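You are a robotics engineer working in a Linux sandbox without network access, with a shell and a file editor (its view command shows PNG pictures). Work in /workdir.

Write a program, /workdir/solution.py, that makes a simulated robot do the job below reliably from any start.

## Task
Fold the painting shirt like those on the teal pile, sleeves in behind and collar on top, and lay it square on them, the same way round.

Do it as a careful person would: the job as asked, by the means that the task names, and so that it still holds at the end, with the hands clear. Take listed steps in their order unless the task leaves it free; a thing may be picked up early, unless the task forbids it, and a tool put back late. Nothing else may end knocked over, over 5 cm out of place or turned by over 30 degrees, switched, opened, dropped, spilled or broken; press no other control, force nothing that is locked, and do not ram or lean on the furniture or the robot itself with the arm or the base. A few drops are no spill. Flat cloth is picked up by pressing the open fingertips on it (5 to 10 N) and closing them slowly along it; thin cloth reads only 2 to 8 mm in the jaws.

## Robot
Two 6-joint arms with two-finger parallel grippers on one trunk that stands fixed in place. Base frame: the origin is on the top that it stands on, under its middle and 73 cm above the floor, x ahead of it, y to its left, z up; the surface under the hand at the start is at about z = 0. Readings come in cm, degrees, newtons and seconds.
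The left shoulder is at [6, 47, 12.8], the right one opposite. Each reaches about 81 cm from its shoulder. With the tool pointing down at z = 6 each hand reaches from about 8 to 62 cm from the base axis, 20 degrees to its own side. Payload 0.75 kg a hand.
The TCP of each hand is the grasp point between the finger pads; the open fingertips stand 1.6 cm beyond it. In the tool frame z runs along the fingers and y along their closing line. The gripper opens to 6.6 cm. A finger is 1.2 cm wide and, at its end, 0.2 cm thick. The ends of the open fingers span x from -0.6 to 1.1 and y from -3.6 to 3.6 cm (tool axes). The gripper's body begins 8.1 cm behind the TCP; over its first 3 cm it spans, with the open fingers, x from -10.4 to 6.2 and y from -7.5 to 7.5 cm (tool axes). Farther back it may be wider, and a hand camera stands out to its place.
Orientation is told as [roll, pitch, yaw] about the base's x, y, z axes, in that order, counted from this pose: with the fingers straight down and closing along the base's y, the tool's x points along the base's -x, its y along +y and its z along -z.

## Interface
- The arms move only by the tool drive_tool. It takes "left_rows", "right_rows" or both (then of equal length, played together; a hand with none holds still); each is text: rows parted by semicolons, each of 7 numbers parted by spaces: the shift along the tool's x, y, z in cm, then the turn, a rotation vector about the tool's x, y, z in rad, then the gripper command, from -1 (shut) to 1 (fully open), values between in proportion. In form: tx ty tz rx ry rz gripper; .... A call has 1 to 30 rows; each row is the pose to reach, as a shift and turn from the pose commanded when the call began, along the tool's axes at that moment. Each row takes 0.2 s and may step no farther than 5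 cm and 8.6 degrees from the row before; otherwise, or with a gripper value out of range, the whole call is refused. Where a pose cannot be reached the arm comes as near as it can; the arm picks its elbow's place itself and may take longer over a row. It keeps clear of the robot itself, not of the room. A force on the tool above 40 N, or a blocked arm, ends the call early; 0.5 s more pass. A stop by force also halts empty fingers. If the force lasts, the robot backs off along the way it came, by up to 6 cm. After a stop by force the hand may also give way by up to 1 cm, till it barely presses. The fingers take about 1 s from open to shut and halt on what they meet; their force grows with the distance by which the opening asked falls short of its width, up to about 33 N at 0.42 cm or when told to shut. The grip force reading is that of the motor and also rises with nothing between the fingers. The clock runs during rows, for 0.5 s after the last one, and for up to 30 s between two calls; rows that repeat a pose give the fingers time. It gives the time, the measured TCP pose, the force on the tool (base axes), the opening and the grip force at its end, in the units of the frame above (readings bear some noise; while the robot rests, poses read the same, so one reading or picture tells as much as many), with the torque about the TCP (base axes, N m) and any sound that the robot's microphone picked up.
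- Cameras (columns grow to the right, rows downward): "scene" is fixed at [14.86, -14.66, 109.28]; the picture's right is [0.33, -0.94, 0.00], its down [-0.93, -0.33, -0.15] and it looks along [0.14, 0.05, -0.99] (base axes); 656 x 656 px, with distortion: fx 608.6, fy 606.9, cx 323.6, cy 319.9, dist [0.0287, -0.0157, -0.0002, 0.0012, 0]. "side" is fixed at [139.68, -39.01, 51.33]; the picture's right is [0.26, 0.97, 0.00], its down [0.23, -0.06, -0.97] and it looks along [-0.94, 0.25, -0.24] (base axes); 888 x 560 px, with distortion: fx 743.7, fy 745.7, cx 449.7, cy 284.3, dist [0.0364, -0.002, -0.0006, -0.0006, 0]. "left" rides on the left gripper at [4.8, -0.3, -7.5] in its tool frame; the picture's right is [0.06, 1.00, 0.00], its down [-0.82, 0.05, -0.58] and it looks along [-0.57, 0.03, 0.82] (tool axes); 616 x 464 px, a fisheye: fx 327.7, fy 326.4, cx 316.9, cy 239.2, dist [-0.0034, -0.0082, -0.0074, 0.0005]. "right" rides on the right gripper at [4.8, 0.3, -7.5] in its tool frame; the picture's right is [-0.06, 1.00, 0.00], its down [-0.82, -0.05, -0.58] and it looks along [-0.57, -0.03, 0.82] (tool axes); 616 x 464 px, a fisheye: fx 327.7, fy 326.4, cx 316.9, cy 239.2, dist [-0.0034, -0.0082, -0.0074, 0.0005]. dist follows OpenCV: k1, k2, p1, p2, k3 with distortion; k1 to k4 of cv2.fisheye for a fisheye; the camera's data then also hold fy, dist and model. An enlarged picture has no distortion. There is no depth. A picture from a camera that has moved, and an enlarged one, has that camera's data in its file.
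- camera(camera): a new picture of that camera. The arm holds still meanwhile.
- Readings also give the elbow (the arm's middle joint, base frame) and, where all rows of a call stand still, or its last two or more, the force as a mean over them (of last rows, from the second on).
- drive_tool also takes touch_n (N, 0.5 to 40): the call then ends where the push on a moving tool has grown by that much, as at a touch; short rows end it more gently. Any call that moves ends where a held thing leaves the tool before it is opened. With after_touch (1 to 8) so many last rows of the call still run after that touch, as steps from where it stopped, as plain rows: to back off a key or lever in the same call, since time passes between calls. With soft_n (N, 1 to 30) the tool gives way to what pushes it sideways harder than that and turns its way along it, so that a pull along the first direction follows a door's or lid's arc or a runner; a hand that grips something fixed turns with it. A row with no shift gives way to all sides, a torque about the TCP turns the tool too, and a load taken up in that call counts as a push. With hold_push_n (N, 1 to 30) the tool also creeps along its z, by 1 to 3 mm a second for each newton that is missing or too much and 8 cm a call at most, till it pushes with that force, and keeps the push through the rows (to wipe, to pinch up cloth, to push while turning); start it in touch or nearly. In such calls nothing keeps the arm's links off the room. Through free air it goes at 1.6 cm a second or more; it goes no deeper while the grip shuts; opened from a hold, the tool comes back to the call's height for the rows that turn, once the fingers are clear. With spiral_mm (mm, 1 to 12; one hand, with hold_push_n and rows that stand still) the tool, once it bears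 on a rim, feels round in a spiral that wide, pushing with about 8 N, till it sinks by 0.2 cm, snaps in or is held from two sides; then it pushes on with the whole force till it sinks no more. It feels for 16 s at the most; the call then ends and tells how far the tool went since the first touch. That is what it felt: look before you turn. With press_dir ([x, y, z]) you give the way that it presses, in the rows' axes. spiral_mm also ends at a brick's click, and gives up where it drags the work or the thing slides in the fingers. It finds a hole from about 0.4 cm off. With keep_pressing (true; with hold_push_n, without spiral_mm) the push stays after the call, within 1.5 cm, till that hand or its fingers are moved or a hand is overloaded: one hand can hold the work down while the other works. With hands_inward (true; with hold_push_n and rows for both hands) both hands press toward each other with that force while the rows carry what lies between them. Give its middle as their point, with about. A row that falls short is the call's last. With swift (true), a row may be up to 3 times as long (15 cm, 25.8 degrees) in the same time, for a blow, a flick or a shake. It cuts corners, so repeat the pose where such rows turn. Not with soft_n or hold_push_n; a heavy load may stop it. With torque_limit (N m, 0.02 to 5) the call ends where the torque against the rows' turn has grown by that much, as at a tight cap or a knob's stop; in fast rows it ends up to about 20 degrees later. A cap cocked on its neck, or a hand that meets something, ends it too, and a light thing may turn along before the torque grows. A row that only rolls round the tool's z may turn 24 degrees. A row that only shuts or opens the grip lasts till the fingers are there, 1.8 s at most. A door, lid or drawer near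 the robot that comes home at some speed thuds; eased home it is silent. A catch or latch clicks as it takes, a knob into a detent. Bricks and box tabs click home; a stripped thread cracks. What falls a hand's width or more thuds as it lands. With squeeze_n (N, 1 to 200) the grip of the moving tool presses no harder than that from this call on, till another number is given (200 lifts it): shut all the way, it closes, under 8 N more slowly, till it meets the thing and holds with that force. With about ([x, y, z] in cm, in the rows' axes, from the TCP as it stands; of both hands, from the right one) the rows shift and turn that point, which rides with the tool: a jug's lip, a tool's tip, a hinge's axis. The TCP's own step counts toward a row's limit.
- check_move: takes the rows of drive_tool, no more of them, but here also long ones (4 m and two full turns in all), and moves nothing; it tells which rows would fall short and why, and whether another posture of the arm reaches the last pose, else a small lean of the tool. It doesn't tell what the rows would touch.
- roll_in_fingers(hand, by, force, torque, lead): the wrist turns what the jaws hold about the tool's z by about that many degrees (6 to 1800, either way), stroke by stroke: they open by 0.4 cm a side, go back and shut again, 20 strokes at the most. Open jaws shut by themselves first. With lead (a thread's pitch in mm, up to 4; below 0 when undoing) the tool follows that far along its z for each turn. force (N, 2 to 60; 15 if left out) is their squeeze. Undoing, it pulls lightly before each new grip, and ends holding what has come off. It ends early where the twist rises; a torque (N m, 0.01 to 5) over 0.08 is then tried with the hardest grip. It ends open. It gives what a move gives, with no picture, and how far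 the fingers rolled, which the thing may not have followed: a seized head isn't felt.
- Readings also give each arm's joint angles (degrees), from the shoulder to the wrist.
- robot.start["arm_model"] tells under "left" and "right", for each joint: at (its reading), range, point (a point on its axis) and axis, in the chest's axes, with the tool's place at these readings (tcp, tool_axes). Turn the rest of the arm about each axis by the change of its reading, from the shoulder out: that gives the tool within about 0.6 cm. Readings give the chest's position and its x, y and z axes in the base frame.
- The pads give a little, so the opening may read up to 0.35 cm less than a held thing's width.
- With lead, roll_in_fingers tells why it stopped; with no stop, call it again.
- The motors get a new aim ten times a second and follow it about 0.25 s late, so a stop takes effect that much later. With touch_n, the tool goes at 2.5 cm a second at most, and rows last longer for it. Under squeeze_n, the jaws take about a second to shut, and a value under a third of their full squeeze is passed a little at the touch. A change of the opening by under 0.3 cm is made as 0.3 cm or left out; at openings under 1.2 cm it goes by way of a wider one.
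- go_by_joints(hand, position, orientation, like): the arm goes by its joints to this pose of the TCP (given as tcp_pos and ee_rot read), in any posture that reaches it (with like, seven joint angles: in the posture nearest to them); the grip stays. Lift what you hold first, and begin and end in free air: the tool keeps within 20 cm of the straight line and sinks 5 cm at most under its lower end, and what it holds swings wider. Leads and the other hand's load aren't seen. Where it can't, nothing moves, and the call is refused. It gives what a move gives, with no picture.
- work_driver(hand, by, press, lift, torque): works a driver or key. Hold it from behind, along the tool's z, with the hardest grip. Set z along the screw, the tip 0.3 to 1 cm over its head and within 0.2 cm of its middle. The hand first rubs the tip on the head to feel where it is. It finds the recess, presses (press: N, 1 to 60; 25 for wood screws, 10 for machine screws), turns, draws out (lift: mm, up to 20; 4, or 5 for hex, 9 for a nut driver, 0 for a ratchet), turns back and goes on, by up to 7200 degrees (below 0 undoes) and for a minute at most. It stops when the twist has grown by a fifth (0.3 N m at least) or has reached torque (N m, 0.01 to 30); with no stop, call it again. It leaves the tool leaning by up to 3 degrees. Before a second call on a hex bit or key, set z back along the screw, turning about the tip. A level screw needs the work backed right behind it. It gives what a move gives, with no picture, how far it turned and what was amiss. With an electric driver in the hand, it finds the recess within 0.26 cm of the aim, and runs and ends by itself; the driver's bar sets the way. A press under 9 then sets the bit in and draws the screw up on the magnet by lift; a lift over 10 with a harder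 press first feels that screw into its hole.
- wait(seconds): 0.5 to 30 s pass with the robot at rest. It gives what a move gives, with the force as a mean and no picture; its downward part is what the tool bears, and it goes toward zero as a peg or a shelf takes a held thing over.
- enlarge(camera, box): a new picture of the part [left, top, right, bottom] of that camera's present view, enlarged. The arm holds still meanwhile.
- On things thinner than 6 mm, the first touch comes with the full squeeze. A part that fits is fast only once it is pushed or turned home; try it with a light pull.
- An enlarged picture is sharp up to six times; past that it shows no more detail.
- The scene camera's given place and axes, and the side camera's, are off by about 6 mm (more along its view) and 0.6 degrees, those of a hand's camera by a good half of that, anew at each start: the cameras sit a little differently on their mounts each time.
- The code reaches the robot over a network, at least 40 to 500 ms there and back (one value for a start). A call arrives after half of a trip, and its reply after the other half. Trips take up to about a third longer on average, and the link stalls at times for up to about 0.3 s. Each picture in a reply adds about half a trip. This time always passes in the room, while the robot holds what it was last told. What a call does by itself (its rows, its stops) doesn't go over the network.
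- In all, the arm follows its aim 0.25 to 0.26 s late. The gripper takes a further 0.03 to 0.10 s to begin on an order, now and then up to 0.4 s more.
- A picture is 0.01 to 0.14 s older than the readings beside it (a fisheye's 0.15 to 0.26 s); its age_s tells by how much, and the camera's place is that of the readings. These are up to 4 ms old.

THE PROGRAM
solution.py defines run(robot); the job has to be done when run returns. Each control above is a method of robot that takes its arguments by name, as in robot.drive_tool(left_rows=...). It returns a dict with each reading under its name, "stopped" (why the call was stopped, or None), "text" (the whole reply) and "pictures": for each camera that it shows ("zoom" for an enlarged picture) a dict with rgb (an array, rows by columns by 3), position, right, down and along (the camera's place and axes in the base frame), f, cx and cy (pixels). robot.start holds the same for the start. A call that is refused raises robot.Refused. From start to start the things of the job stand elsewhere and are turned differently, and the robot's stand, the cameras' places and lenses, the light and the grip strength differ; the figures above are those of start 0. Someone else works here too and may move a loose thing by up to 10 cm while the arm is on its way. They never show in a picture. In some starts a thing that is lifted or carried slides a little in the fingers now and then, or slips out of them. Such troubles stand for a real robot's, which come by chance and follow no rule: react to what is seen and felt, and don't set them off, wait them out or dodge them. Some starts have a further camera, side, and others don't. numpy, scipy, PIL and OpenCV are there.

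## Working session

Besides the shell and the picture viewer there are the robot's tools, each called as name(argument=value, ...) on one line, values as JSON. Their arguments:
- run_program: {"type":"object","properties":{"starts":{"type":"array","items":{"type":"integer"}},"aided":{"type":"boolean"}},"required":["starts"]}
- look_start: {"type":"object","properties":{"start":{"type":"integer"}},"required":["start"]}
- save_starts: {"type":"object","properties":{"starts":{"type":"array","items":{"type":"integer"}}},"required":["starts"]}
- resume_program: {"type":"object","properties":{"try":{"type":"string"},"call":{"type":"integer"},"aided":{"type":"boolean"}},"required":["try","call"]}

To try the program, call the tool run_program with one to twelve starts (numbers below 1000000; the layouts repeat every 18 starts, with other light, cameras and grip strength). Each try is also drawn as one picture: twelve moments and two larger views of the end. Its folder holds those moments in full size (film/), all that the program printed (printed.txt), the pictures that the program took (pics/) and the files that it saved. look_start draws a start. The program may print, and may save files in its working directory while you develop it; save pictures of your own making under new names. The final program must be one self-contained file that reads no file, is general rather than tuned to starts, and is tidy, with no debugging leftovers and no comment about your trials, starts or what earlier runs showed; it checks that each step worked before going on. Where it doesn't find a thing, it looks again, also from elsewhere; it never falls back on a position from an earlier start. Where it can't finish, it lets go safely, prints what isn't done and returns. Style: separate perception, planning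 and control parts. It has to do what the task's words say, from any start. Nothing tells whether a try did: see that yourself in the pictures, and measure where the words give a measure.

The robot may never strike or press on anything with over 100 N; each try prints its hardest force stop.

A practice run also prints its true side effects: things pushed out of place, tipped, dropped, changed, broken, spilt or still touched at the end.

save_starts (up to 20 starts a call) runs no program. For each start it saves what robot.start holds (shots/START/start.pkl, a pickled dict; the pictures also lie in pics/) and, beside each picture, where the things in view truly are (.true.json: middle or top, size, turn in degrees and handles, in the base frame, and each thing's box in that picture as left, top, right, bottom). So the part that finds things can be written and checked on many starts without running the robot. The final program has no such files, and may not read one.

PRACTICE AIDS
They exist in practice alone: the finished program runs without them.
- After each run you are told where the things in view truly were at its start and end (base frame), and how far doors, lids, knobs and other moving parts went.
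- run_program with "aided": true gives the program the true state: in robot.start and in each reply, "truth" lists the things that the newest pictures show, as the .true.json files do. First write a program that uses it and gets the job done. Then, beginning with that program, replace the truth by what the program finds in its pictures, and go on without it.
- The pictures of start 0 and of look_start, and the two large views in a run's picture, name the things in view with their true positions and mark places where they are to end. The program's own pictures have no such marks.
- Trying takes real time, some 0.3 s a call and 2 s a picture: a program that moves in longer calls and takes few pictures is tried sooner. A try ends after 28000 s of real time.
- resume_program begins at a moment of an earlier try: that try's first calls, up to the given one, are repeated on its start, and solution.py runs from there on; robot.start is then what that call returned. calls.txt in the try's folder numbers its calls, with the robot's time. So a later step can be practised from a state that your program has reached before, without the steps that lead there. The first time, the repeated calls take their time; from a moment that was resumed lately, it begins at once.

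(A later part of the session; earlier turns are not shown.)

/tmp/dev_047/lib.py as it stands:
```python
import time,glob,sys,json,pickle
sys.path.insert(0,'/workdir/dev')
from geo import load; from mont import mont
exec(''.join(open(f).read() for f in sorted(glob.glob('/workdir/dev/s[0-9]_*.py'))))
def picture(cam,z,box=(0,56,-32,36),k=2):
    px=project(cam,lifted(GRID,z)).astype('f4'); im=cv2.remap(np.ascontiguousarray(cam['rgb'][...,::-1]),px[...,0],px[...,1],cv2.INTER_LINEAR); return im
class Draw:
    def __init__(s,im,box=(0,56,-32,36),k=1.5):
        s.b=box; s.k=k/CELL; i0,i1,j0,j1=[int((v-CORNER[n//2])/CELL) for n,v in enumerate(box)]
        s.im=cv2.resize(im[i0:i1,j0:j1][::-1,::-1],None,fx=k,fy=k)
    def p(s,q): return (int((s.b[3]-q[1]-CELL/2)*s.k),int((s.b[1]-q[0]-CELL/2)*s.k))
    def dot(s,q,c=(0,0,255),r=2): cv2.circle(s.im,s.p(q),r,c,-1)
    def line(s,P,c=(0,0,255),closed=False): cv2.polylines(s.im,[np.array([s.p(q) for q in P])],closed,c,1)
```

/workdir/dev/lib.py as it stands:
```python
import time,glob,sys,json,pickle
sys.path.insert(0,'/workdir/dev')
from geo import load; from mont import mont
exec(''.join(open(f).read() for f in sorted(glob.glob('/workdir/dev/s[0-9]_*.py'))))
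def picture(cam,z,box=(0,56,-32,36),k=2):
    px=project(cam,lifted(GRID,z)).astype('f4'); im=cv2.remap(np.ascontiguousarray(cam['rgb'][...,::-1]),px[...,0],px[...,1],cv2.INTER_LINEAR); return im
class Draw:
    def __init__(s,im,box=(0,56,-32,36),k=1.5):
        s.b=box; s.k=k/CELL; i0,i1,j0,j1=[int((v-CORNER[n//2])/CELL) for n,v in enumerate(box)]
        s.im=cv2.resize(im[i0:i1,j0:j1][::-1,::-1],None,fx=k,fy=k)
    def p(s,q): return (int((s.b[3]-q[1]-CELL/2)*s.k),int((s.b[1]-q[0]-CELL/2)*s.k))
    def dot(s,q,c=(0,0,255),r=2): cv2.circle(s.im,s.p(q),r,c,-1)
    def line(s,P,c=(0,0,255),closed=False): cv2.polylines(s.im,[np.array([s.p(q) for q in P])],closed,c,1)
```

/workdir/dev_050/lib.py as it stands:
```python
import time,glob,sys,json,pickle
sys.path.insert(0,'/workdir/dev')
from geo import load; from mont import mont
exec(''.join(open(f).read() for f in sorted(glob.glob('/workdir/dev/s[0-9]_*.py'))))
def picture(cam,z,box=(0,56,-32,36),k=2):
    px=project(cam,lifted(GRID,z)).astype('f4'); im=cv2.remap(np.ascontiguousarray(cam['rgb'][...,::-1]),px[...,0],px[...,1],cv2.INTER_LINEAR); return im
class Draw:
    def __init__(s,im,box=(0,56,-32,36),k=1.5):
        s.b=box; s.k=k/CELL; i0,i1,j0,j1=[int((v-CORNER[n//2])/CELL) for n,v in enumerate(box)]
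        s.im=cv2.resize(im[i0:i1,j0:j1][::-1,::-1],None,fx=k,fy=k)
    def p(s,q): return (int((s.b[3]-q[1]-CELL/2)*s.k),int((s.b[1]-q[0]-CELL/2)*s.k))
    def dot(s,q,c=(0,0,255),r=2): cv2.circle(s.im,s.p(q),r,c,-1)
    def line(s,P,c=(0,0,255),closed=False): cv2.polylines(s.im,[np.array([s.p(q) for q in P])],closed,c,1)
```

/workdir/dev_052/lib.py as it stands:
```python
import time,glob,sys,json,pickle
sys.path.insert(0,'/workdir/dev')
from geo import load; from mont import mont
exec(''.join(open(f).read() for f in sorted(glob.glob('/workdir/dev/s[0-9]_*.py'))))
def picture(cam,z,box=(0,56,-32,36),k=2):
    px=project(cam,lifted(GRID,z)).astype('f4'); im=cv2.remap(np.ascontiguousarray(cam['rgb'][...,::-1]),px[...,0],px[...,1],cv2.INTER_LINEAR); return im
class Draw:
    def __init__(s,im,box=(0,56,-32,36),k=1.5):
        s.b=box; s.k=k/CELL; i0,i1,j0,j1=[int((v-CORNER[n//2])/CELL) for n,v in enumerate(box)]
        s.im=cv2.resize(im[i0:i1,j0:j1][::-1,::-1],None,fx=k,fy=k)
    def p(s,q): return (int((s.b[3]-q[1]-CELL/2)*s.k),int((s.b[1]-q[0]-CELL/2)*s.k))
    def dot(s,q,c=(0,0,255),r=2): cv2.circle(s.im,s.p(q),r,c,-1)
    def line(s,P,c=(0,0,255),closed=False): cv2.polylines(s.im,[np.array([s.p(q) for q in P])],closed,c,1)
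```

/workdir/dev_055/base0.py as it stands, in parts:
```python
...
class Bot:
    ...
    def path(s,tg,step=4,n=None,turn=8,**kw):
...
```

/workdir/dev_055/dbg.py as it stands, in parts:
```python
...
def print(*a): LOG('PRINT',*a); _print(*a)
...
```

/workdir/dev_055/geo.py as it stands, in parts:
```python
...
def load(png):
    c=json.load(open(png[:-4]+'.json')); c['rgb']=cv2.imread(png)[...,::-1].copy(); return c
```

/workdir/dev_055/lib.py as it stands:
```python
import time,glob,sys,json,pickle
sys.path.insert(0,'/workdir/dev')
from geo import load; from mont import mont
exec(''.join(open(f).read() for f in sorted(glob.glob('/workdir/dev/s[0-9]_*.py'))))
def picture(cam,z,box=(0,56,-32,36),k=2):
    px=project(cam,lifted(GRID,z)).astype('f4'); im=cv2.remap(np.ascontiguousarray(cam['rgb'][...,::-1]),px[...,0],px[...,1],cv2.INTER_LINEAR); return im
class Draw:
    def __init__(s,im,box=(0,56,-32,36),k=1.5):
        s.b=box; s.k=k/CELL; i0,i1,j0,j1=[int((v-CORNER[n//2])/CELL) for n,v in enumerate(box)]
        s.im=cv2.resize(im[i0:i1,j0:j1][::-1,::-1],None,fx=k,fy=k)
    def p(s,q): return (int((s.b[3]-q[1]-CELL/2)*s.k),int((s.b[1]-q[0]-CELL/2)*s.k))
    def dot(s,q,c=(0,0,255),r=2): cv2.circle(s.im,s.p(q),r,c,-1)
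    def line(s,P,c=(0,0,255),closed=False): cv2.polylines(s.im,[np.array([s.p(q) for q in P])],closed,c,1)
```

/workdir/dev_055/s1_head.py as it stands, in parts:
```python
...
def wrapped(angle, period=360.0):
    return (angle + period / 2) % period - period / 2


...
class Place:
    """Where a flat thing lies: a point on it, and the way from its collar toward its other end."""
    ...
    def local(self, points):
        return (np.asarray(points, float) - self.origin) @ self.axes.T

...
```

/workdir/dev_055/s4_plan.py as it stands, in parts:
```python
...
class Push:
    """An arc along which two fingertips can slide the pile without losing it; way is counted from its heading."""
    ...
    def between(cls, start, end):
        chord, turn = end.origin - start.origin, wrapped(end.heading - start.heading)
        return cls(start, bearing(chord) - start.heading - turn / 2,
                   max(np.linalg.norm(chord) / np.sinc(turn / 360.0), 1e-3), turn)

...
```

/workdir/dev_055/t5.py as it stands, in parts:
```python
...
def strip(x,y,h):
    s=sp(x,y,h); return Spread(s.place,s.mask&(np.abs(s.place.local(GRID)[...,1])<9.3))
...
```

View /workdir/dev/m1.png

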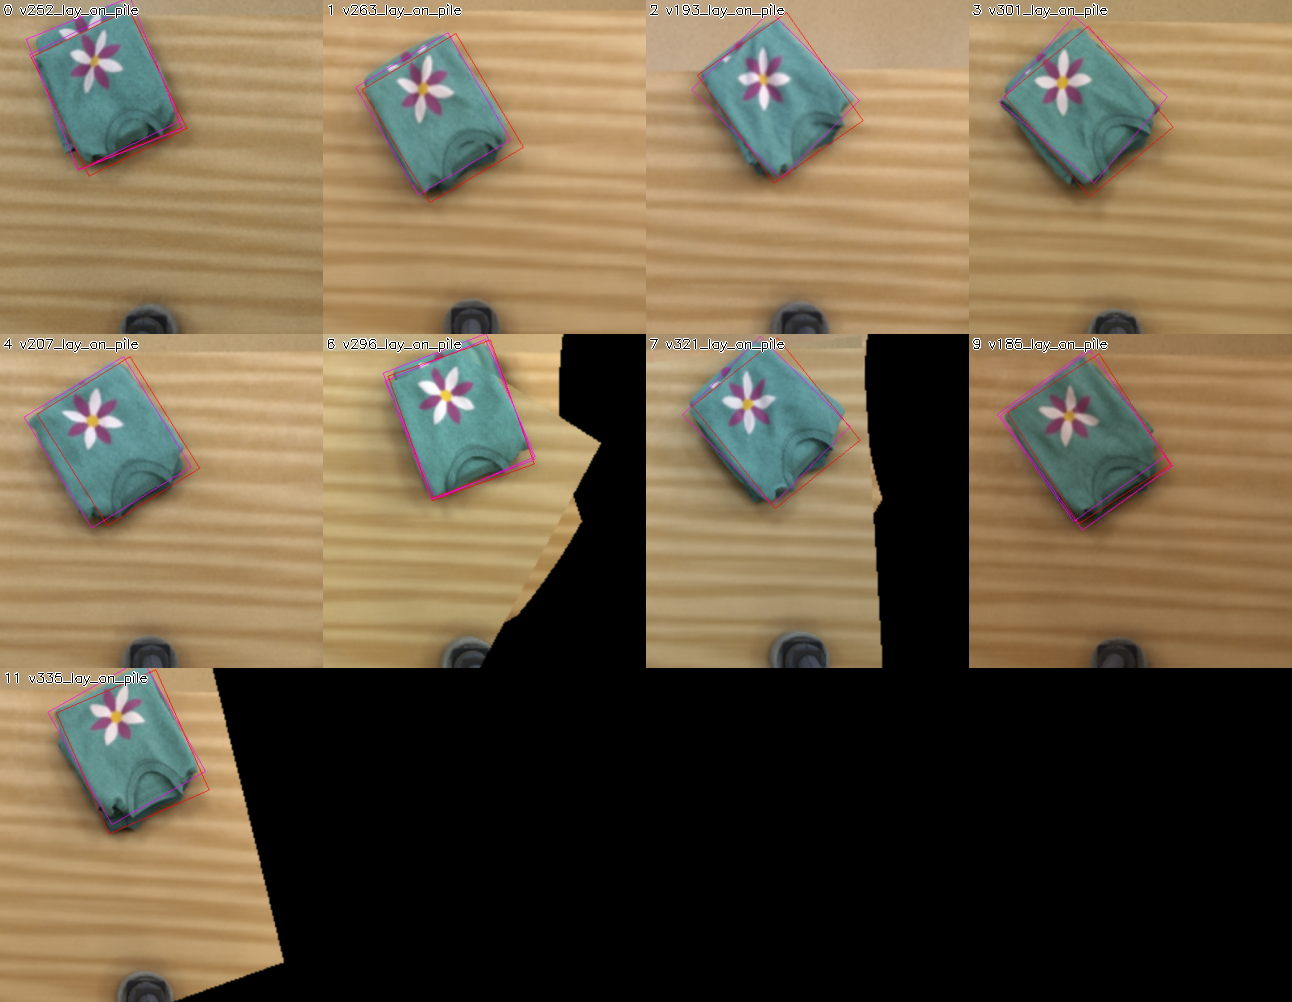

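View /workdir/runs/055_start6/film.png

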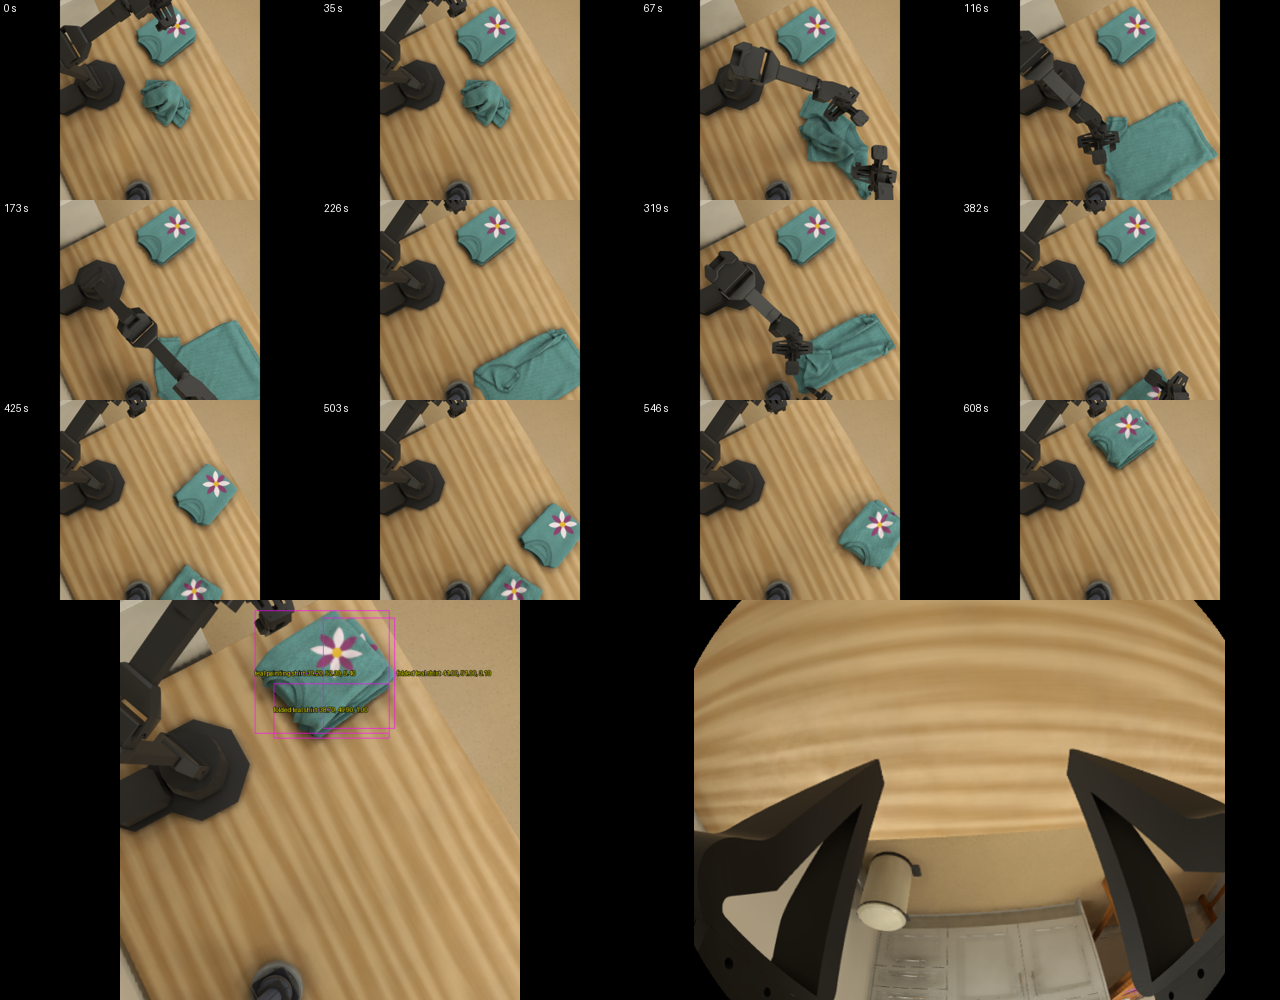

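```bash
cd /workdir; cat > dev/pushes.py <<'EOF'
import sys,glob,re,ast
from lib import *
for run in sys.argv[1:]:
  for d in sorted(glob.glob(f'/workdir/runs/{run}_start*'),key=lambda d:int(d.split('start')[1])):
    last=None; plan=None; tab=''; ph=''; err=''
    for l in open(d+'/log.txt'):
        if l.startswith('== dock'): ph='K'
        if l.startswith('== return'): ph='R'
        if l.startswith('== lay_on'): ph=''
        if not ph: continue
        if l.startswith('pushes'): plan=l.split(' | ')[0][7:].strip()
        if l.startswith('  table'): tab=l.split()[2]
        if l.startswith('PRINT'): err='!'
        if l.startswith('stack') or l.startswith('box'):
            T=[np.array(ast.literal_eval(t)) for t in re.findall(r"'(\[[^']*\])'",l)]
            if len(T)<2: continue
            b,t=[Place(v[:2],wrapped(v[2])) for v in T]
            if plan and plan!='None' and last:
                p=Push.between(last[0],b); rel=lambda b,t:np.round([*b.local(t.origin),wrapped(t.heading-b.heading)],1).tolist()
                print(d.split('start')[1],ph,plan.split(' ->')[0].ljust(28),'tab',tab.ljust(5),'got s%.0f l%.0f t%.0f'%(p.slant,p.length,p.turn),'top',rel(b,t),err)
            plan=None; last=(b,t); err=''
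EOF
cd dev; python3 pushes.py 055
```

```text
0 K l20 w-90 s-13 l44 t11 c1.9   tab 0.62  got s-3 l21 t9 top [0.8, -0.3, 1.0] 
0 K l20 w-90 s-18 l21 t5 c2.9    tab 0.6   got s-6 l19 t6 top [0.4, -0.5, 0.0] 
0 K r28 w90 s0 l13 t-31 c3.1     tab -0.08 got s2 l9 t-19 top [1.1, 2.6, -13.0] 
0 K l20 w-90 s-12 l15 t32 c-0.7  tab 0.51  got s-5 l10 t18 top [-0.1, -0.6, -1.0] 
0 K r20 w90 s0 l9 t-22 c3.1      tab -0.12 got s2 l7 t-27 top [0.2, -0.4, 0.0] 
0 K l20 w-90 s-12 l10 t28 c-1.8  tab 0.52  got s-2 l8 t27 top [-0.0, -0.5, 0.0] 
0 R r28 w90 s0 l13 t-31 c3.1     tab -0.07 got s-5 l11 t-25 top [3.4, 0.9, -14.0] 
0 R l6 w90 s16 l29 t33 c-4.3     tab 0.27  got s-6 l29 t9 top [3.5, 1.9, -11.0] 
0 R l6 w-180 s3 l9 t20 c-3.5     tab -0.03 got s-18 l8 t10 top [0.9, 2.3, -12.0] 
1 K l20 w-90 s-4 l44 t38 c-0.4   tab 0.7   got s-2 l24 t21 top [1.1, 0.3, 0.0] 
1 K l20 w-90 s-2 l21 t20 c-0.8   tab 1.08  got s-1 l20 t21 top [0.3, -1.0, -1.0] 
2 K l20 w-90 s4 l42 t37 c-1.9    tab 0.87  got s6 l22 t21 top [1.7, -0.5, 4.0] 
2 K l20 w-90 s2 l20 t14 c-1.3    tab 0.78  got s10 l20 t24 top [1.2, -0.7, 4.0] 
2 R r20 w90 s0 l17 t-41 c3.1     tab 0.55  got s1 l16 t-39 top [3.0, -0.5, 1.0] 
2 R l6 w90 s0 l23 t0 c-0.0       tab 0.1   got s4 l20 t3 top [2.8, 0.2, 1.0] 
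2 R l12 w-180 s-8 l9 t-8 c2.8    tab None  got s0 l7 t-2 top [0.4, 0.0, 0.0] 
2 R l20 w90 s3 l3 t-5 c1.4       tab 0.71  got s1 l2 t-1 top [0.3, -0.2, -1.0] 
3 K l20 w-90 s-13 l32 t38 c0.6   tab 0.57  got s-6 l28 t48 top [0.7, -0.4, 4.0] 
3 K l12 w-180 s0 l5 t6 c-1.5     tab -0.09 got s18 l3 t7 top [-0.1, -0.5, 6.0] 
3 K l12 w-180 s0 l3 t-4 c1.5     tab -0.09 got s21 l1 t-1 top [-0.4, -0.6, 6.0] 
3 K r12 w90 s0 l5 t-24 c6.2      tab 0.26  got s6 l4 t-17 top [-0.2, 0.0, 3.0] 
3 K l20 w-90 s-4 l4 t1 c0.5      tab 0.35  got s-2 l2 t9 top [-0.3, -0.3, 3.0] 
4 K l20 w-90 s-1 l35 t32 c-0.9   tab 0.87  got s2 l15 t16 top [1.3, 0.3, 2.0] 
4 K l20 w-90 s-5 l20 t16 c-0.1   tab 0.77  got s0 l19 t19 top [0.6, -0.5, 1.0] 
4 R r28 w90 s0 l13 t-16 c1.5     tab 0.72  got s4 l4 t-9 top [2.6, 6.2, -7.0] 
4 R r28 w90 s0 l3 t-4 c1.5       tab None  got s4 l3 t-7 top [2.5, 6.6, -7.0] 
4 R l6 w90 s9 l19 t-9 c-0.9      tab None  got s7 l16 t-30 top [1.5, 8.8, -5.0] !
4 R l12 w-180 s-7 l7 t17 c-1.6   tab 0.21  got s-2 l3 t12 top [-0.3, 9.6, 0.0] 
6 K l20 w-90 s-13 l52 t10 c2.1   tab 0.38  got s-7 l30 t9 top [1.2, -0.0, 3.0] 
6 K l6 w90 s0 l5 t-24 c6.2       tab -0.17 got s-1 l6 t-21 top [1.1, -0.5, 3.0] 
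6 K l20 w-90 s-9 l27 t22 c0.5    tab 0.41  got s-2 l25 t25 top [1.1, -0.2, 1.0] 
6 K r20 w90 s0 l9 t-22 c3.1      tab 0.16  got s0 l9 t-24 top [1.1, -0.5, 0.0] 
6 K l20 w-90 s-14 l10 t24 c-0.6  tab 0.46  got s-5 l9 t24 top [1.1, -0.3, -1.0] 
6 R r28 w90 s0 l19 t-23 c1.5     tab 0.25  got s-1 l17 t-24 top [2.1, 0.3, -1.0] 
6 R l6 w90 s2 l32 t13 c-1.0      tab 0.04  got s6 l31 t11 top [2.4, 0.9, -1.0] 
7 K l20 w-90 s-2 l31 t41 c-1.3   tab 0.78  got s3 l16 t28 top [1.2, -0.5, 4.0] !
7 K l20 w-90 s-8 l18 t8 c0.8     tab 0.72  got s-0 l18 t17 top [0.7, -0.9, 4.0] 
9 K l20 w-90 s-4 l48 t55 c-0.7   tab 0.39  got s-3 l28 t34 top [1.2, 0.4, -1.0] 
9 K l20 w-90 s-3 l21 t25 c-0.9   tab 0.94  got s0 l20 t24 top [0.6, -0.7, 1.0] 
9 R r20 w90 s0 l13 t-31 c3.1     tab 0.44  got s5 l12 t-30 top [2.9, 0.1, -1.0] 
9 R l6 w90 s4 l33 t-26 c0.2      tab 0.27  got s4 l14 t-14 top [2.8, 0.0, -2.0] 
9 R l20 w90 s10 l20 t-13 c-0.8   tab 0.25  got s3 l19 t-15 top [2.3, 0.6, -2.0] 
9 R l12 w-180 s0 l4 t5 c-1.7     tab -0.04 got s1 l2 t-1 top [0.1, 1.0, -2.0] 
11 K l20 w-90 s-13 l35 t12 c1.8   tab 1.12  got s-6 l13 t15 top [0.3, -1.5, 3.0] 
11 K l20 w-90 s-18 l23 t-7 c3.6   tab 0.91  got s-11 l19 t0 top [-0.0, -5.2, 2.0] 
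11 K r20 w90 s0 l11 t-40 c4.6     tab 0.4   got s-11 l5 t-18 top [1.3, -0.7, -13.0] 
11 K l20 w-90 s-17 l10 t26 c-0.5  tab 0.32  got s-14 l9 t18 top [0.7, -1.6, -8.0] 
```

```bash
cd /workdir; for s in 0 11 4; do echo "## $s"; sed -n '/^== dock/,$p' runs/055_start$s/log.txt | awk '/^== lay_on/{k=1} /^== return/{k=0} !k' | grep "^pushes\|table\|drive\|^PRINT" | awk '/^pushes/{print substr($0,1,40);n=0;next} /table/{t=1;n=0;print;next} /^PRINT/{print;next} t&&n<3{n++; print substr($0,10,95); if(n==3)t=0}' | head -42; done
```

```text
## 0
pushes l20 w-90 s-13 l44 t11 c1.9 ->[39.
  table left 0.62 [32.6,61.1,10.8] [5.0,-19.0]
 #179 t358.8 n5  l tip[32.4,61.0,1.1] err[-0.1,-0.0,-0.0] F[-0.0,1.0,3.0] o6.60 
 #180 t365.6 n30  l tip[32.8,37.1,0.9] err[-0.1,-0.1,-0.2] F[8.0,-2.0,-4.0] o6.60 
 #181 t367.0 n3  l tip[33.1,37.2,12.1] err[0.2,-0.1,0.0] F[1.0,1.0,-5.0] o6.60 
pushes l20 w-90 s-18 l21 t5 c2.9 ->[40.3
  table left 0.6 [36.3,39.7,10.7] [7.0,-19.0]
 #189 t380.0 n5  l tip[36.1,39.7,1.0] err[-0.2,-0.0,-0.1] F[1.0,0.0,4.0] o6.60 
 #190 t385.7 n24  l tip[36.7,18.2,0.9] err[-0.3,-0.0,-0.2] F[6.0,-5.0,-3.0] o6.60 
 #191 t387.1 n3  l tip[36.9,18.1,12.1] err[-0.0,-0.2,0.0] F[1.0,0.0,-4.0] o6.60 
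pushes r28 w90 s0 l13 t-31 c3.1 ->[41.2,
  table right -0.08 [46.6,-5.2,9.7] [-12.0,25.0]
 #199 t401.1 n5  r tip[46.7,-5.4,0.3] err[-0.0,-0.3,-0.1] F[3.0,1.0,3.0] o6.60 
 #200 t406.8 n24  r tip[37.0,8.1,1.1] err[-0.0,0.3,0.7] F[9.0,14.0,0.0] o6.58 
 #201 t408.2 n3  r tip[37.0,8.0,11.5] err[0.0,0.3,0.2] F[-1.0,-1.0,-4.0] o6.60 
pushes l20 w-90 s-12 l15 t32 c-0.7 ->[40
  table left 0.51 [41.7,33.1,10.7] [-2.0,-20.0]
 #209 t421.7 n5  l tip[41.2,33.2,1.0] err[-0.2,0.1,-0.0] F[1.0,-1.0,2.0] o6.60 
 #210 t427.3 n24  l tip[33.6,16.6,0.8] err[-0.1,-0.0,-0.2] F[6.0,-6.0,-3.0] o6.60 
 #211 t428.8 n3  l tip[33.8,16.5,12.0] err[0.1,-0.2,-0.0] F[0.0,-1.0,-4.0] o6.60 
pushes r20 w90 s0 l9 t-22 c3.1 ->[39.9,1
  table right -0.12 [45.1,-6.3,9.8] [-9.0,18.0]
 #219 t442.8 n5  r tip[45.0,-6.5,0.3] err[0.0,-0.3,-0.1] F[2.0,1.0,3.0] o6.60 
 #220 t447.2 n18  r tip[37.5,2.4,0.3] err[-0.1,0.1,-0.0] F[9.0,13.0,-1.0] o6.60 
 #221 t448.6 n3  r tip[37.6,2.5,11.6] err[-0.0,0.2,0.2] F[-1.0,-1.0,-5.0] o6.60 
pushes l20 w-90 s-12 l10 t28 c-1.8 ->[40
  table left 0.52 [39.0,27.8,10.6] [-1.0,-20.0]
 #229 t461.9 n5  l tip[38.7,27.9,1.0] err[-0.2,0.1,-0.0] F[1.0,-1.0,3.0] o6.60 
 #230 t466.4 n18  l tip[32.7,16.2,0.8] err[-0.1,0.0,-0.2] F[5.0,-6.0,-2.0] o6.60 
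 #231 t467.9 n3  l tip[32.9,16.0,12.1] err[0.1,-0.2,0.1] F[1.0,-1.0,-4.0] o6.60 
pushes r28 w90 s0 l13 t-31 c3.1 ->[42.2,
  table right -0.07 [46.1,-5.2,10.1] [-11.0,26.0]
 #264 t522.5 n5  r tip[46.0,-5.5,0.3] err[-0.0,-0.2,-0.1] F[4.0,1.0,3.0] o6.56 
 #265 t528.1 n24  r tip[37.0,8.4,1.0] err[-0.1,0.2,0.6] F[10.0,14.0,-0.0] o6.56 
 #266 t529.5 n3  r tip[37.1,8.4,11.5] err[-0.0,0.2,0.1] F[-0.0,-0.0,-4.0] o6.56 
pushes l6 w90 s16 l29 t33 c-4.3 ->[35.5,
  table left 0.27 [42.4,6.1,10.3] [2.0,6.0]
 #274 t544.3 n5  l tip[42.4,6.0,0.6] err[-0.2,0.1,-0.1] F[1.0,-2.0,3.0] o6.60 
 #275 t551.4 n30  l tip[43.0,35.8,0.8] err[-0.1,-0.3,0.0] F[8.0,-4.0,-2.0] o6.60 
 #276 t553.4 n6  l tip[43.4,36.1,0.8] err[0.3,0.0,0.1] F[-7.0,3.0,1.0] o6.60 
pushes l6 w-180 s3 l9 t20 c-3.5 ->[34.0,
  table left -0.03 [58.2,51.1,9.9] [-6.0,1.0]
## 11
pushes l20 w-90 s-13 l35 t12 c1.8 ->[40.
  table left 1.12 [29.7,51.8,11.2] [7.0,-19.0]
 #278 t533.1 n5  l tip[29.3,51.6,1.8] err[-0.2,-0.0,0.2] F[1.0,1.0,3.0] o6.58 
 #279 t538.8 n24  l tip[30.8,36.1,1.5] err[0.0,-0.2,-0.1] F[6.0,-3.0,-3.0] o6.58 
 #280 t540.3 n3  l tip[30.7,36.1,12.6] err[-0.1,-0.2,0.0] F[0.0,0.0,-5.0] o6.58 
pushes l20 w-90 s-18 l23 t-7 c3.6 ->[41.
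  table left 0.91 [32.4,37.2,10.9] [11.0,-16.0]
 #288 t554.0 n5  l tip[31.7,37.5,1.3] err[-0.2,0.1,-0.1] F[0.0,0.0,4.0] o6.58 
 #289 t560.9 n30  l tip[38.6,15.5,2.0] err[0.2,-0.1,0.6] F[8.0,-5.0,3.0] o6.60 
 #290 t562.4 n3  l tip[38.6,15.4,12.3] err[0.2,-0.2,-0.0] F[0.0,-0.0,-4.0] o6.58 
pushes r20 w90 s0 l11 t-40 c4.6 ->[41.5,
  table right 0.4 [47.6,-9.6,11.0] [-11.0,17.0]
 #298 t576.9 n5  r tip[47.6,-9.8,0.7] err[-0.2,-0.2,-0.2] F[3.0,2.0,3.0] o6.60 
 #299 t582.6 n24  r tip[35.5,1.6,0.8] err[-0.1,-0.0,-0.0] F[8.0,12.0,-2.0] o6.60 
 #300 t584.0 n3  r tip[35.5,1.7,11.9] err[-0.0,0.1,0.0] F[-1.0,-0.0,-5.0] o6.60 
pushes l20 w-90 s-17 l10 t26 c-0.5 ->[41
  table left 0.32 [40.9,25.4,10.5] [1.0,-20.0]
 #308 t597.8 n5  l tip[40.7,25.7,0.9] err[-0.3,0.1,0.0] F[2.0,-0.0,3.0] o6.58 
 #309 t602.3 n18  l tip[34.6,13.5,0.7] err[-0.2,-0.1,-0.1] F[5.0,-7.0,-3.0] o6.58 
 #310 t603.8 n3  l tip[34.9,13.4,11.8] err[0.1,-0.2,0.0] F[0.0,-1.0,-6.0] o6.58 
## 4
pushes l20 w-90 s-1 l35 t32 c-0.9 ->[38.
  table left 0.87 [30.6,51.1,10.9] [-0.0,-20.0]
 #174 t288.7 n5  l tip[30.5,51.1,1.2] err[-0.0,0.0,-0.1] F[2.0,1.0,3.0] o6.59 
 #175 t294.1 n24  l tip[28.4,35.8,1.3] err[-0.0,0.0,-0.1] F[6.0,-3.0,-4.0] o6.59 
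 #176 t295.2 n3  l tip[28.2,35.8,12.4] err[-0.2,-0.0,0.0] F[1.0,-0.0,-5.0] o6.59 
pushes l20 w-90 s-5 l20 t16 c-0.1 ->[38.
  table left 0.77 [29.1,36.3,11.0] [5.0,-19.0]
 #184 t306.2 n5  l tip[29.0,36.7,1.2] err[-0.2,0.2,-0.0] F[1.0,1.0,4.0] o6.59 
 #185 t311.6 n24  l tip[31.8,15.5,1.2] err[-0.2,-0.2,-0.1] F[5.0,-7.0,-2.0] o6.59 
 #186 t312.7 n3  l tip[31.9,15.3,12.5] err[-0.1,-0.4,0.2] F[-0.0,-0.0,-5.0] o6.59 
pushes r28 w90 s0 l13 t-16 c1.5 ->[36.0,
  table right 0.72 [46.1,-6.0,11.6] [-14.0,24.0]
 #240 t384.1 n5  r tip[46.2,-5.9,1.2] err[-0.3,-0.0,-0.1] F[3.0,2.0,2.0] o6.59 
 #241 t388.2 n18  r tip[37.6,5.8,2.5] err[-0.3,0.7,1.3] F[9.0,16.0,3.0] o6.59 
 #242 t389.4 n3  r tip[38.1,5.4,13.1] err[0.2,0.4,0.9] F[-3.0,-4.0,-4.0] o6.59 
pushes r28 w90 s0 l3 t-4 c1.5 ->[36.5,19
  table right None [38.8,2.9,12.7] [-7.0,27.0]
 #250 t401.7 n5  r tip[39.3,3.1,2.7] err[0.5,0.1,1.9] F[2.0,-5.0,24.0] o6.59 
 #251 t404.7 n12  r tip[36.9,6.6,2.5] err[-0.4,0.9,1.7] F[9.0,15.0,4.0] o6.55 
 #252 t405.9 n3  r tip[37.2,5.9,12.0] err[-0.1,0.2,0.3] F[-0.0,-1.0,-5.0] o6.59 
pushes l6 w90 s9 l19 t-9 c-0.9 ->[32.7,3
  table left None [39.5,5.8,13.2] [-1.0,6.0]
 #260 t419.1 n6  l tip[39.4,6.2,2.1] err[-0.0,0.0,1.3] F[-0.0,-0.0,24.0] o6.59 
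 #261 t424.6 n24  l tip[33.9,25.8,2.2] err[0.6,1.2,1.3] F[5.0,-4.0,6.0] o6.59 stopped in row 24
PRINT Pushing anew: stopped in row 24 (left hand): the force on the tool passed its limit at 40 N (the readings are from after the stop); the commanded pose is now the measured one
 #262 t425.9 n2  l tip[33.6,25.7,2.1] err[-0.3,-0.1,-0.0] F[2.0,-4.0,8.0] o4.06 r tip[30.2,-48.
pushes l12 w-180 s-7 l7 t17 c-1.6 ->[31.
  table left 0.21 [53.1,32.6,10.2] [-11.0,4.0]
 #271 t439.8 n6  l tip[52.8,32.8,0.5] err[-0.2,0.2,-0.2] F[3.0,-1.0,2.0] o6.55 
 #272 t444.0 n18  l tip[46.4,38.8,0.5] err[-0.0,-0.2,-0.2] F[-9.0,2.0,1.0] o6.55 
 #273 t445.1 n3  l tip[46.5,38.9,11.9] err[0.1,-0.2,0.2] F[-1.0,-1.0,-5.0] o6.55 
PRINT EXC KeyboardInterrupt()
```

```bash
cd /workdir; for s in 0 6 9; do ls runs/055_start$s/pics | tail -12 | grep -v json | tr '\n' ' '; ls runs/055_start$s/pics | grep side.png | tr '\n' ' '; echo; done; grep -B8 -A1 "^PRINT" runs/055_start3/log.txt | head -12 | cut -c1-260; echo; grep -B3 "^PRINT Push" runs/055_start7/log.txt | cut -c1-330; echo; sed -n '/^PRINT This/,$p' runs/055_start5/log.txt | grep -v "^look\|wrist shift" | cut -c1-210 | grep -B4 "^PRINT Spr" | head -40
```

```text
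301_scene.png 312_scene.png 315_left.png 326_scene.png 329_left.png 333_left.png 000_side.png 290_side.png 
338_right.png 340_side.png 341_scene.png 344_right.png 355_scene.png 366_scene.png 000_side.png 340_side.png 
220_side.png 221_scene.png 232_scene.png 243_scene.png 253_scene.png 263_scene.png 000_side.png 220_side.png 
neck [5.6,-11.1,-0.3] 0.23
FIT [4.3,-11.4,12.8] cuffs [[11.4,17.4],[8.9,-20.6]]
SPREAD [4.3,-11.4,12.8]
OPEN body 2.40 sleeves 1.04 collar 0.69 wrinkles 2.71 beyond 0.02
remedies [] {1: np.float64(17.0), -1: np.float64(17.0)}
REACHES 17.0 17.0
== lay_out #75 t148 real 649
    drive #78 t155.2 n4  l tip[8.0,0.8,6.8] err[-0.0,0.4,2.3] F[-0.0,0.0,-4.0] o6.60 r tip[9.5,-22.4,7.4] err[0.0,-0.3,2.9] F[1.0,0.0,-5.0] o6.60 stopped in row 4 (left hand): the arm was blocked (arm near the robot's body); the commanded pose is now the measu
PRINT Spreading anew: stopped in row 4 (left hand): the arm was blocked (arm near the robot's body); the commanded pose is now the measured one
== let_go #78 t155 real 655
--
neck [5.6,-11.1,-0.3] 0.23

  table left 0.78 [33.2,47.4,10.9] [-2.0,-20.0]
    drive #283 t503.4 n5  l tip[32.9,47.5,1.3] err[-0.2,0.0,0.0] F[2.0,-0.0,3.0] o6.58 
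    drive #284 t507.8 n30  l tip[29.8,29.7,1.5] err[-1.2,14.3,0.3] F[-0.0,-1.0,-1.0] o6.58 stopped in row 19 (left hand): the force on the tool passed its limit at 40 N (the readings are from after the stop); the commanded pose is now the measured one[24.0,-5.0,0.0,140.0,28.0,36.0,-74.0] [-2.0,-20.0,0.0,98.0,0.0,103.0,-3.0]
PRINT Pushing anew: stopped in row 19 (left hand): the force on the tool passed its limit at 40 N (the readings are from after the stop); the commanded pose is now the measured one

    drive #171 t331.1 n6  l tip[7.0,6.4,8.7] err[0.0,-0.3,-0.2] F[-0.0,1.0,-6.0] o2.66 r tip[6.8,-12.6,8.4] err[-0.2,0.2,-0.6] F[0.0,-0.0,-6.0] o2.58 
neck [24.7,9.1,-95.9] 0.28
REACHES 7.5 12.0
== lay_out #174 t337 real 1670
PRINT Spreading anew: it found no way there; nothing moved
--
    drive #176 t341.1 n2  l tip[29.3,56.1,30.3] err[0.3,0.1,-0.7] F[5.0,3.0,3.0] o3.99 r tip[13.5,2.8,13.4] err[0.1,-0.2,-0.6] F[-2.0,-9.0,-2.0] o4.03 
neck [24.6,9.1,-95.9] 0.28
REACHES 7.5 12.0
== lay_out #178 t344 real 1676
PRINT Spreading anew: it found no way there; nothing moved
--
    drive #207 t397.4 n9  r tip[27.8,-32.2,1.2] err[-0.8,0.5,-10.3] F[-5.0,-2.0,-1.0] o4.03  right hand out of reach, approached as far as the arm can: row 1 (row 1: joint 6 at its end (1 is at the shoulder); s
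    drive #208 t398.4 n9  r tip[27.8,-32.1,1.2] err[-0.9,0.7,-10.3] F[-5.0,-3.0,-3.0] o4.03  right hand out of reach, approached as far as the arm can: row 1 (row 1: joint 6 at its end (1 is at the shoulder); s
    drive #209 t399.4 n9  r tip[27.8,-32.0,1.3] err[-0.8,0.8,-10.2] F[-5.0,-2.0,-2.0] o4.03  right hand out of reach, approached as far as the arm can: row 1 (row 1: joint 6 at its end (1 is at the shoulder); s
    drive #210 t400.4 n9  r tip[27.8,-31.9,1.3] err[-0.9,0.9,-10.2] F[-1.0,-0.0,-0.0] o4.03  right hand out of reach, approached as far as the arm can: row 1 (row 1: joint 6 at its end (1 is at the shoulder); s
PRINT Spreading anew: the way is out of reach
--
    drive #258 t500.1 n9  r tip[28.2,-31.9,1.3] err[-0.7,0.6,-10.2] F[-3.0,-2.0,-1.0] o4.03  right hand out of reach, approached as far as the arm can: row 1 (row 1: joint 6 at its end (1 is at the shoulder); s
    drive #259 t501.1 n9  r tip[28.2,-31.9,1.3] err[-0.7,0.7,-10.2] F[-2.0,-2.0,-1.0] o4.03  right hand out of reach, approached as far as the arm can: row 1 (row 1: joint 6 at its end (1 is at the shoulder); s
    drive #260 t502.1 n9  r tip[28.1,-31.8,1.3] err[-0.8,0.7,-10.2] F[-3.0,-0.0,-3.0] o4.03  right hand out of reach, approached as far as the arm can: row 1 (row 1: joint 6 at its end (1 is at the shoulder); s
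    drive #261 t503.1 n8  r tip[28.1,-31.8,1.4] err[-0.8,0.8,-10.1] F[0.0,2.0,-2.0] o4.03  right hand out of reach, approached as far as the arm can: row 1 (row 1: joint 6 at its end (1 is at the shoulder); sho
PRINT Spreading anew: the way is out of reach
```

```bash
cd /workdir; python3 - <<'EOF'
import cv2,glob,numpy as np,os
rows=[]
for s,first in ((5,150),(2,225),(10,128)):
    fs=[f for f in sorted(glob.glob(f'runs/055_start{s}/v*.png')) if int(os.path.basename(f)[1:4])>=first and 'return' not in f]
    keep=[];last=None
    for f in fs:
        im=cv2.imread(f); H,W=im.shape[:2]; x0,x1,y0,y1=0,58,-42,30
        im=im[int(H-(x1+8)*8):int(H-(x0+8)*8),int(W-(y1+50)*8):int(W-(y0+50)*8)]; im=cv2.resize(im,None,fx=.36,fy=.36,interpolation=cv2.INTER_AREA)
        if last is not None and np.abs(im.astype(int)-last).mean()<4: continue
        last=im.astype(int); cv2.putText(im,f'{s} '+os.path.basename(f)[:-4],(3,12),0,0.4,(0,0,0),1); keep.append(im)
    keep=keep[:7]; keep+=[0*keep[0]]*(7-len(keep)); rows.append(np.hstack(keep))
side=[cv2.imread(f) for f in ('runs/055_start0/pics/290_side.png','runs/055_start6/pics/340_side.png','runs/055_start9/pics/220_side.png')]
import json
out=[]
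for (s,n,c) in ((0,290,(43,8,4)),(6,340,(43,2,4)),(9,220,(39,6,4))):
    cam=json.load(open(f'runs/055_start{s}/pics/{n}_side.json')); im=cv2.imread(f'runs/055_start{s}/pics/{n}_side.png')
    d=np.array(c)-cam['position']; z=d@cam['along']; u=int(cam['cx']+cam['f']*(d@cam['right'])/z); v=int(cam['cy']+cam['f']*(d@cam['down'])/z); w=int(cam['f']*19/z)
    out.append(cv2.resize(im[max(v-w*2//3,0):v+w*2//3,max(u-w,0):u+w],(rows[0].shape[1]//3,320),interpolation=cv2.INTER_CUBIC))
o=np.hstack(out); o=cv2.resize(o,(rows[0].shape[1],320))
cv2.imwrite('dev/m1.png',np.vstack(rows+[o]))
EOF
grep -B2 "stopped in\|GO stopped" runs/055_start1/log.txt | cut -c1-330
```

```text
  pinched r[36.4,-1.5,4.9] want[36.3,-1.6] lean[0.0,0.0] o0.57
    drive #277 t477.7 n17  r tip[19.8,-42.0,0.9] err[-0.2,-0.0,-0.6] F[2.0,2.0,9.0] o0.42 
    drive #278 t478.9 n2  r tip[19.7,-42.6,1.2] err[-0.3,-0.6,-0.3] F[-3.0,0.0,4.0] o3.15 stopped in row 2 (right hand): the force on the tool passed its limit at 48 N (the readings are from after the stop); the commanded pose is now the measured one[-21.0,-17.0,0.0,91.0,0.0,108.0,-22.0] [16.0,-7.0,0.0,144.0,2.0,65.0,40.0]
```

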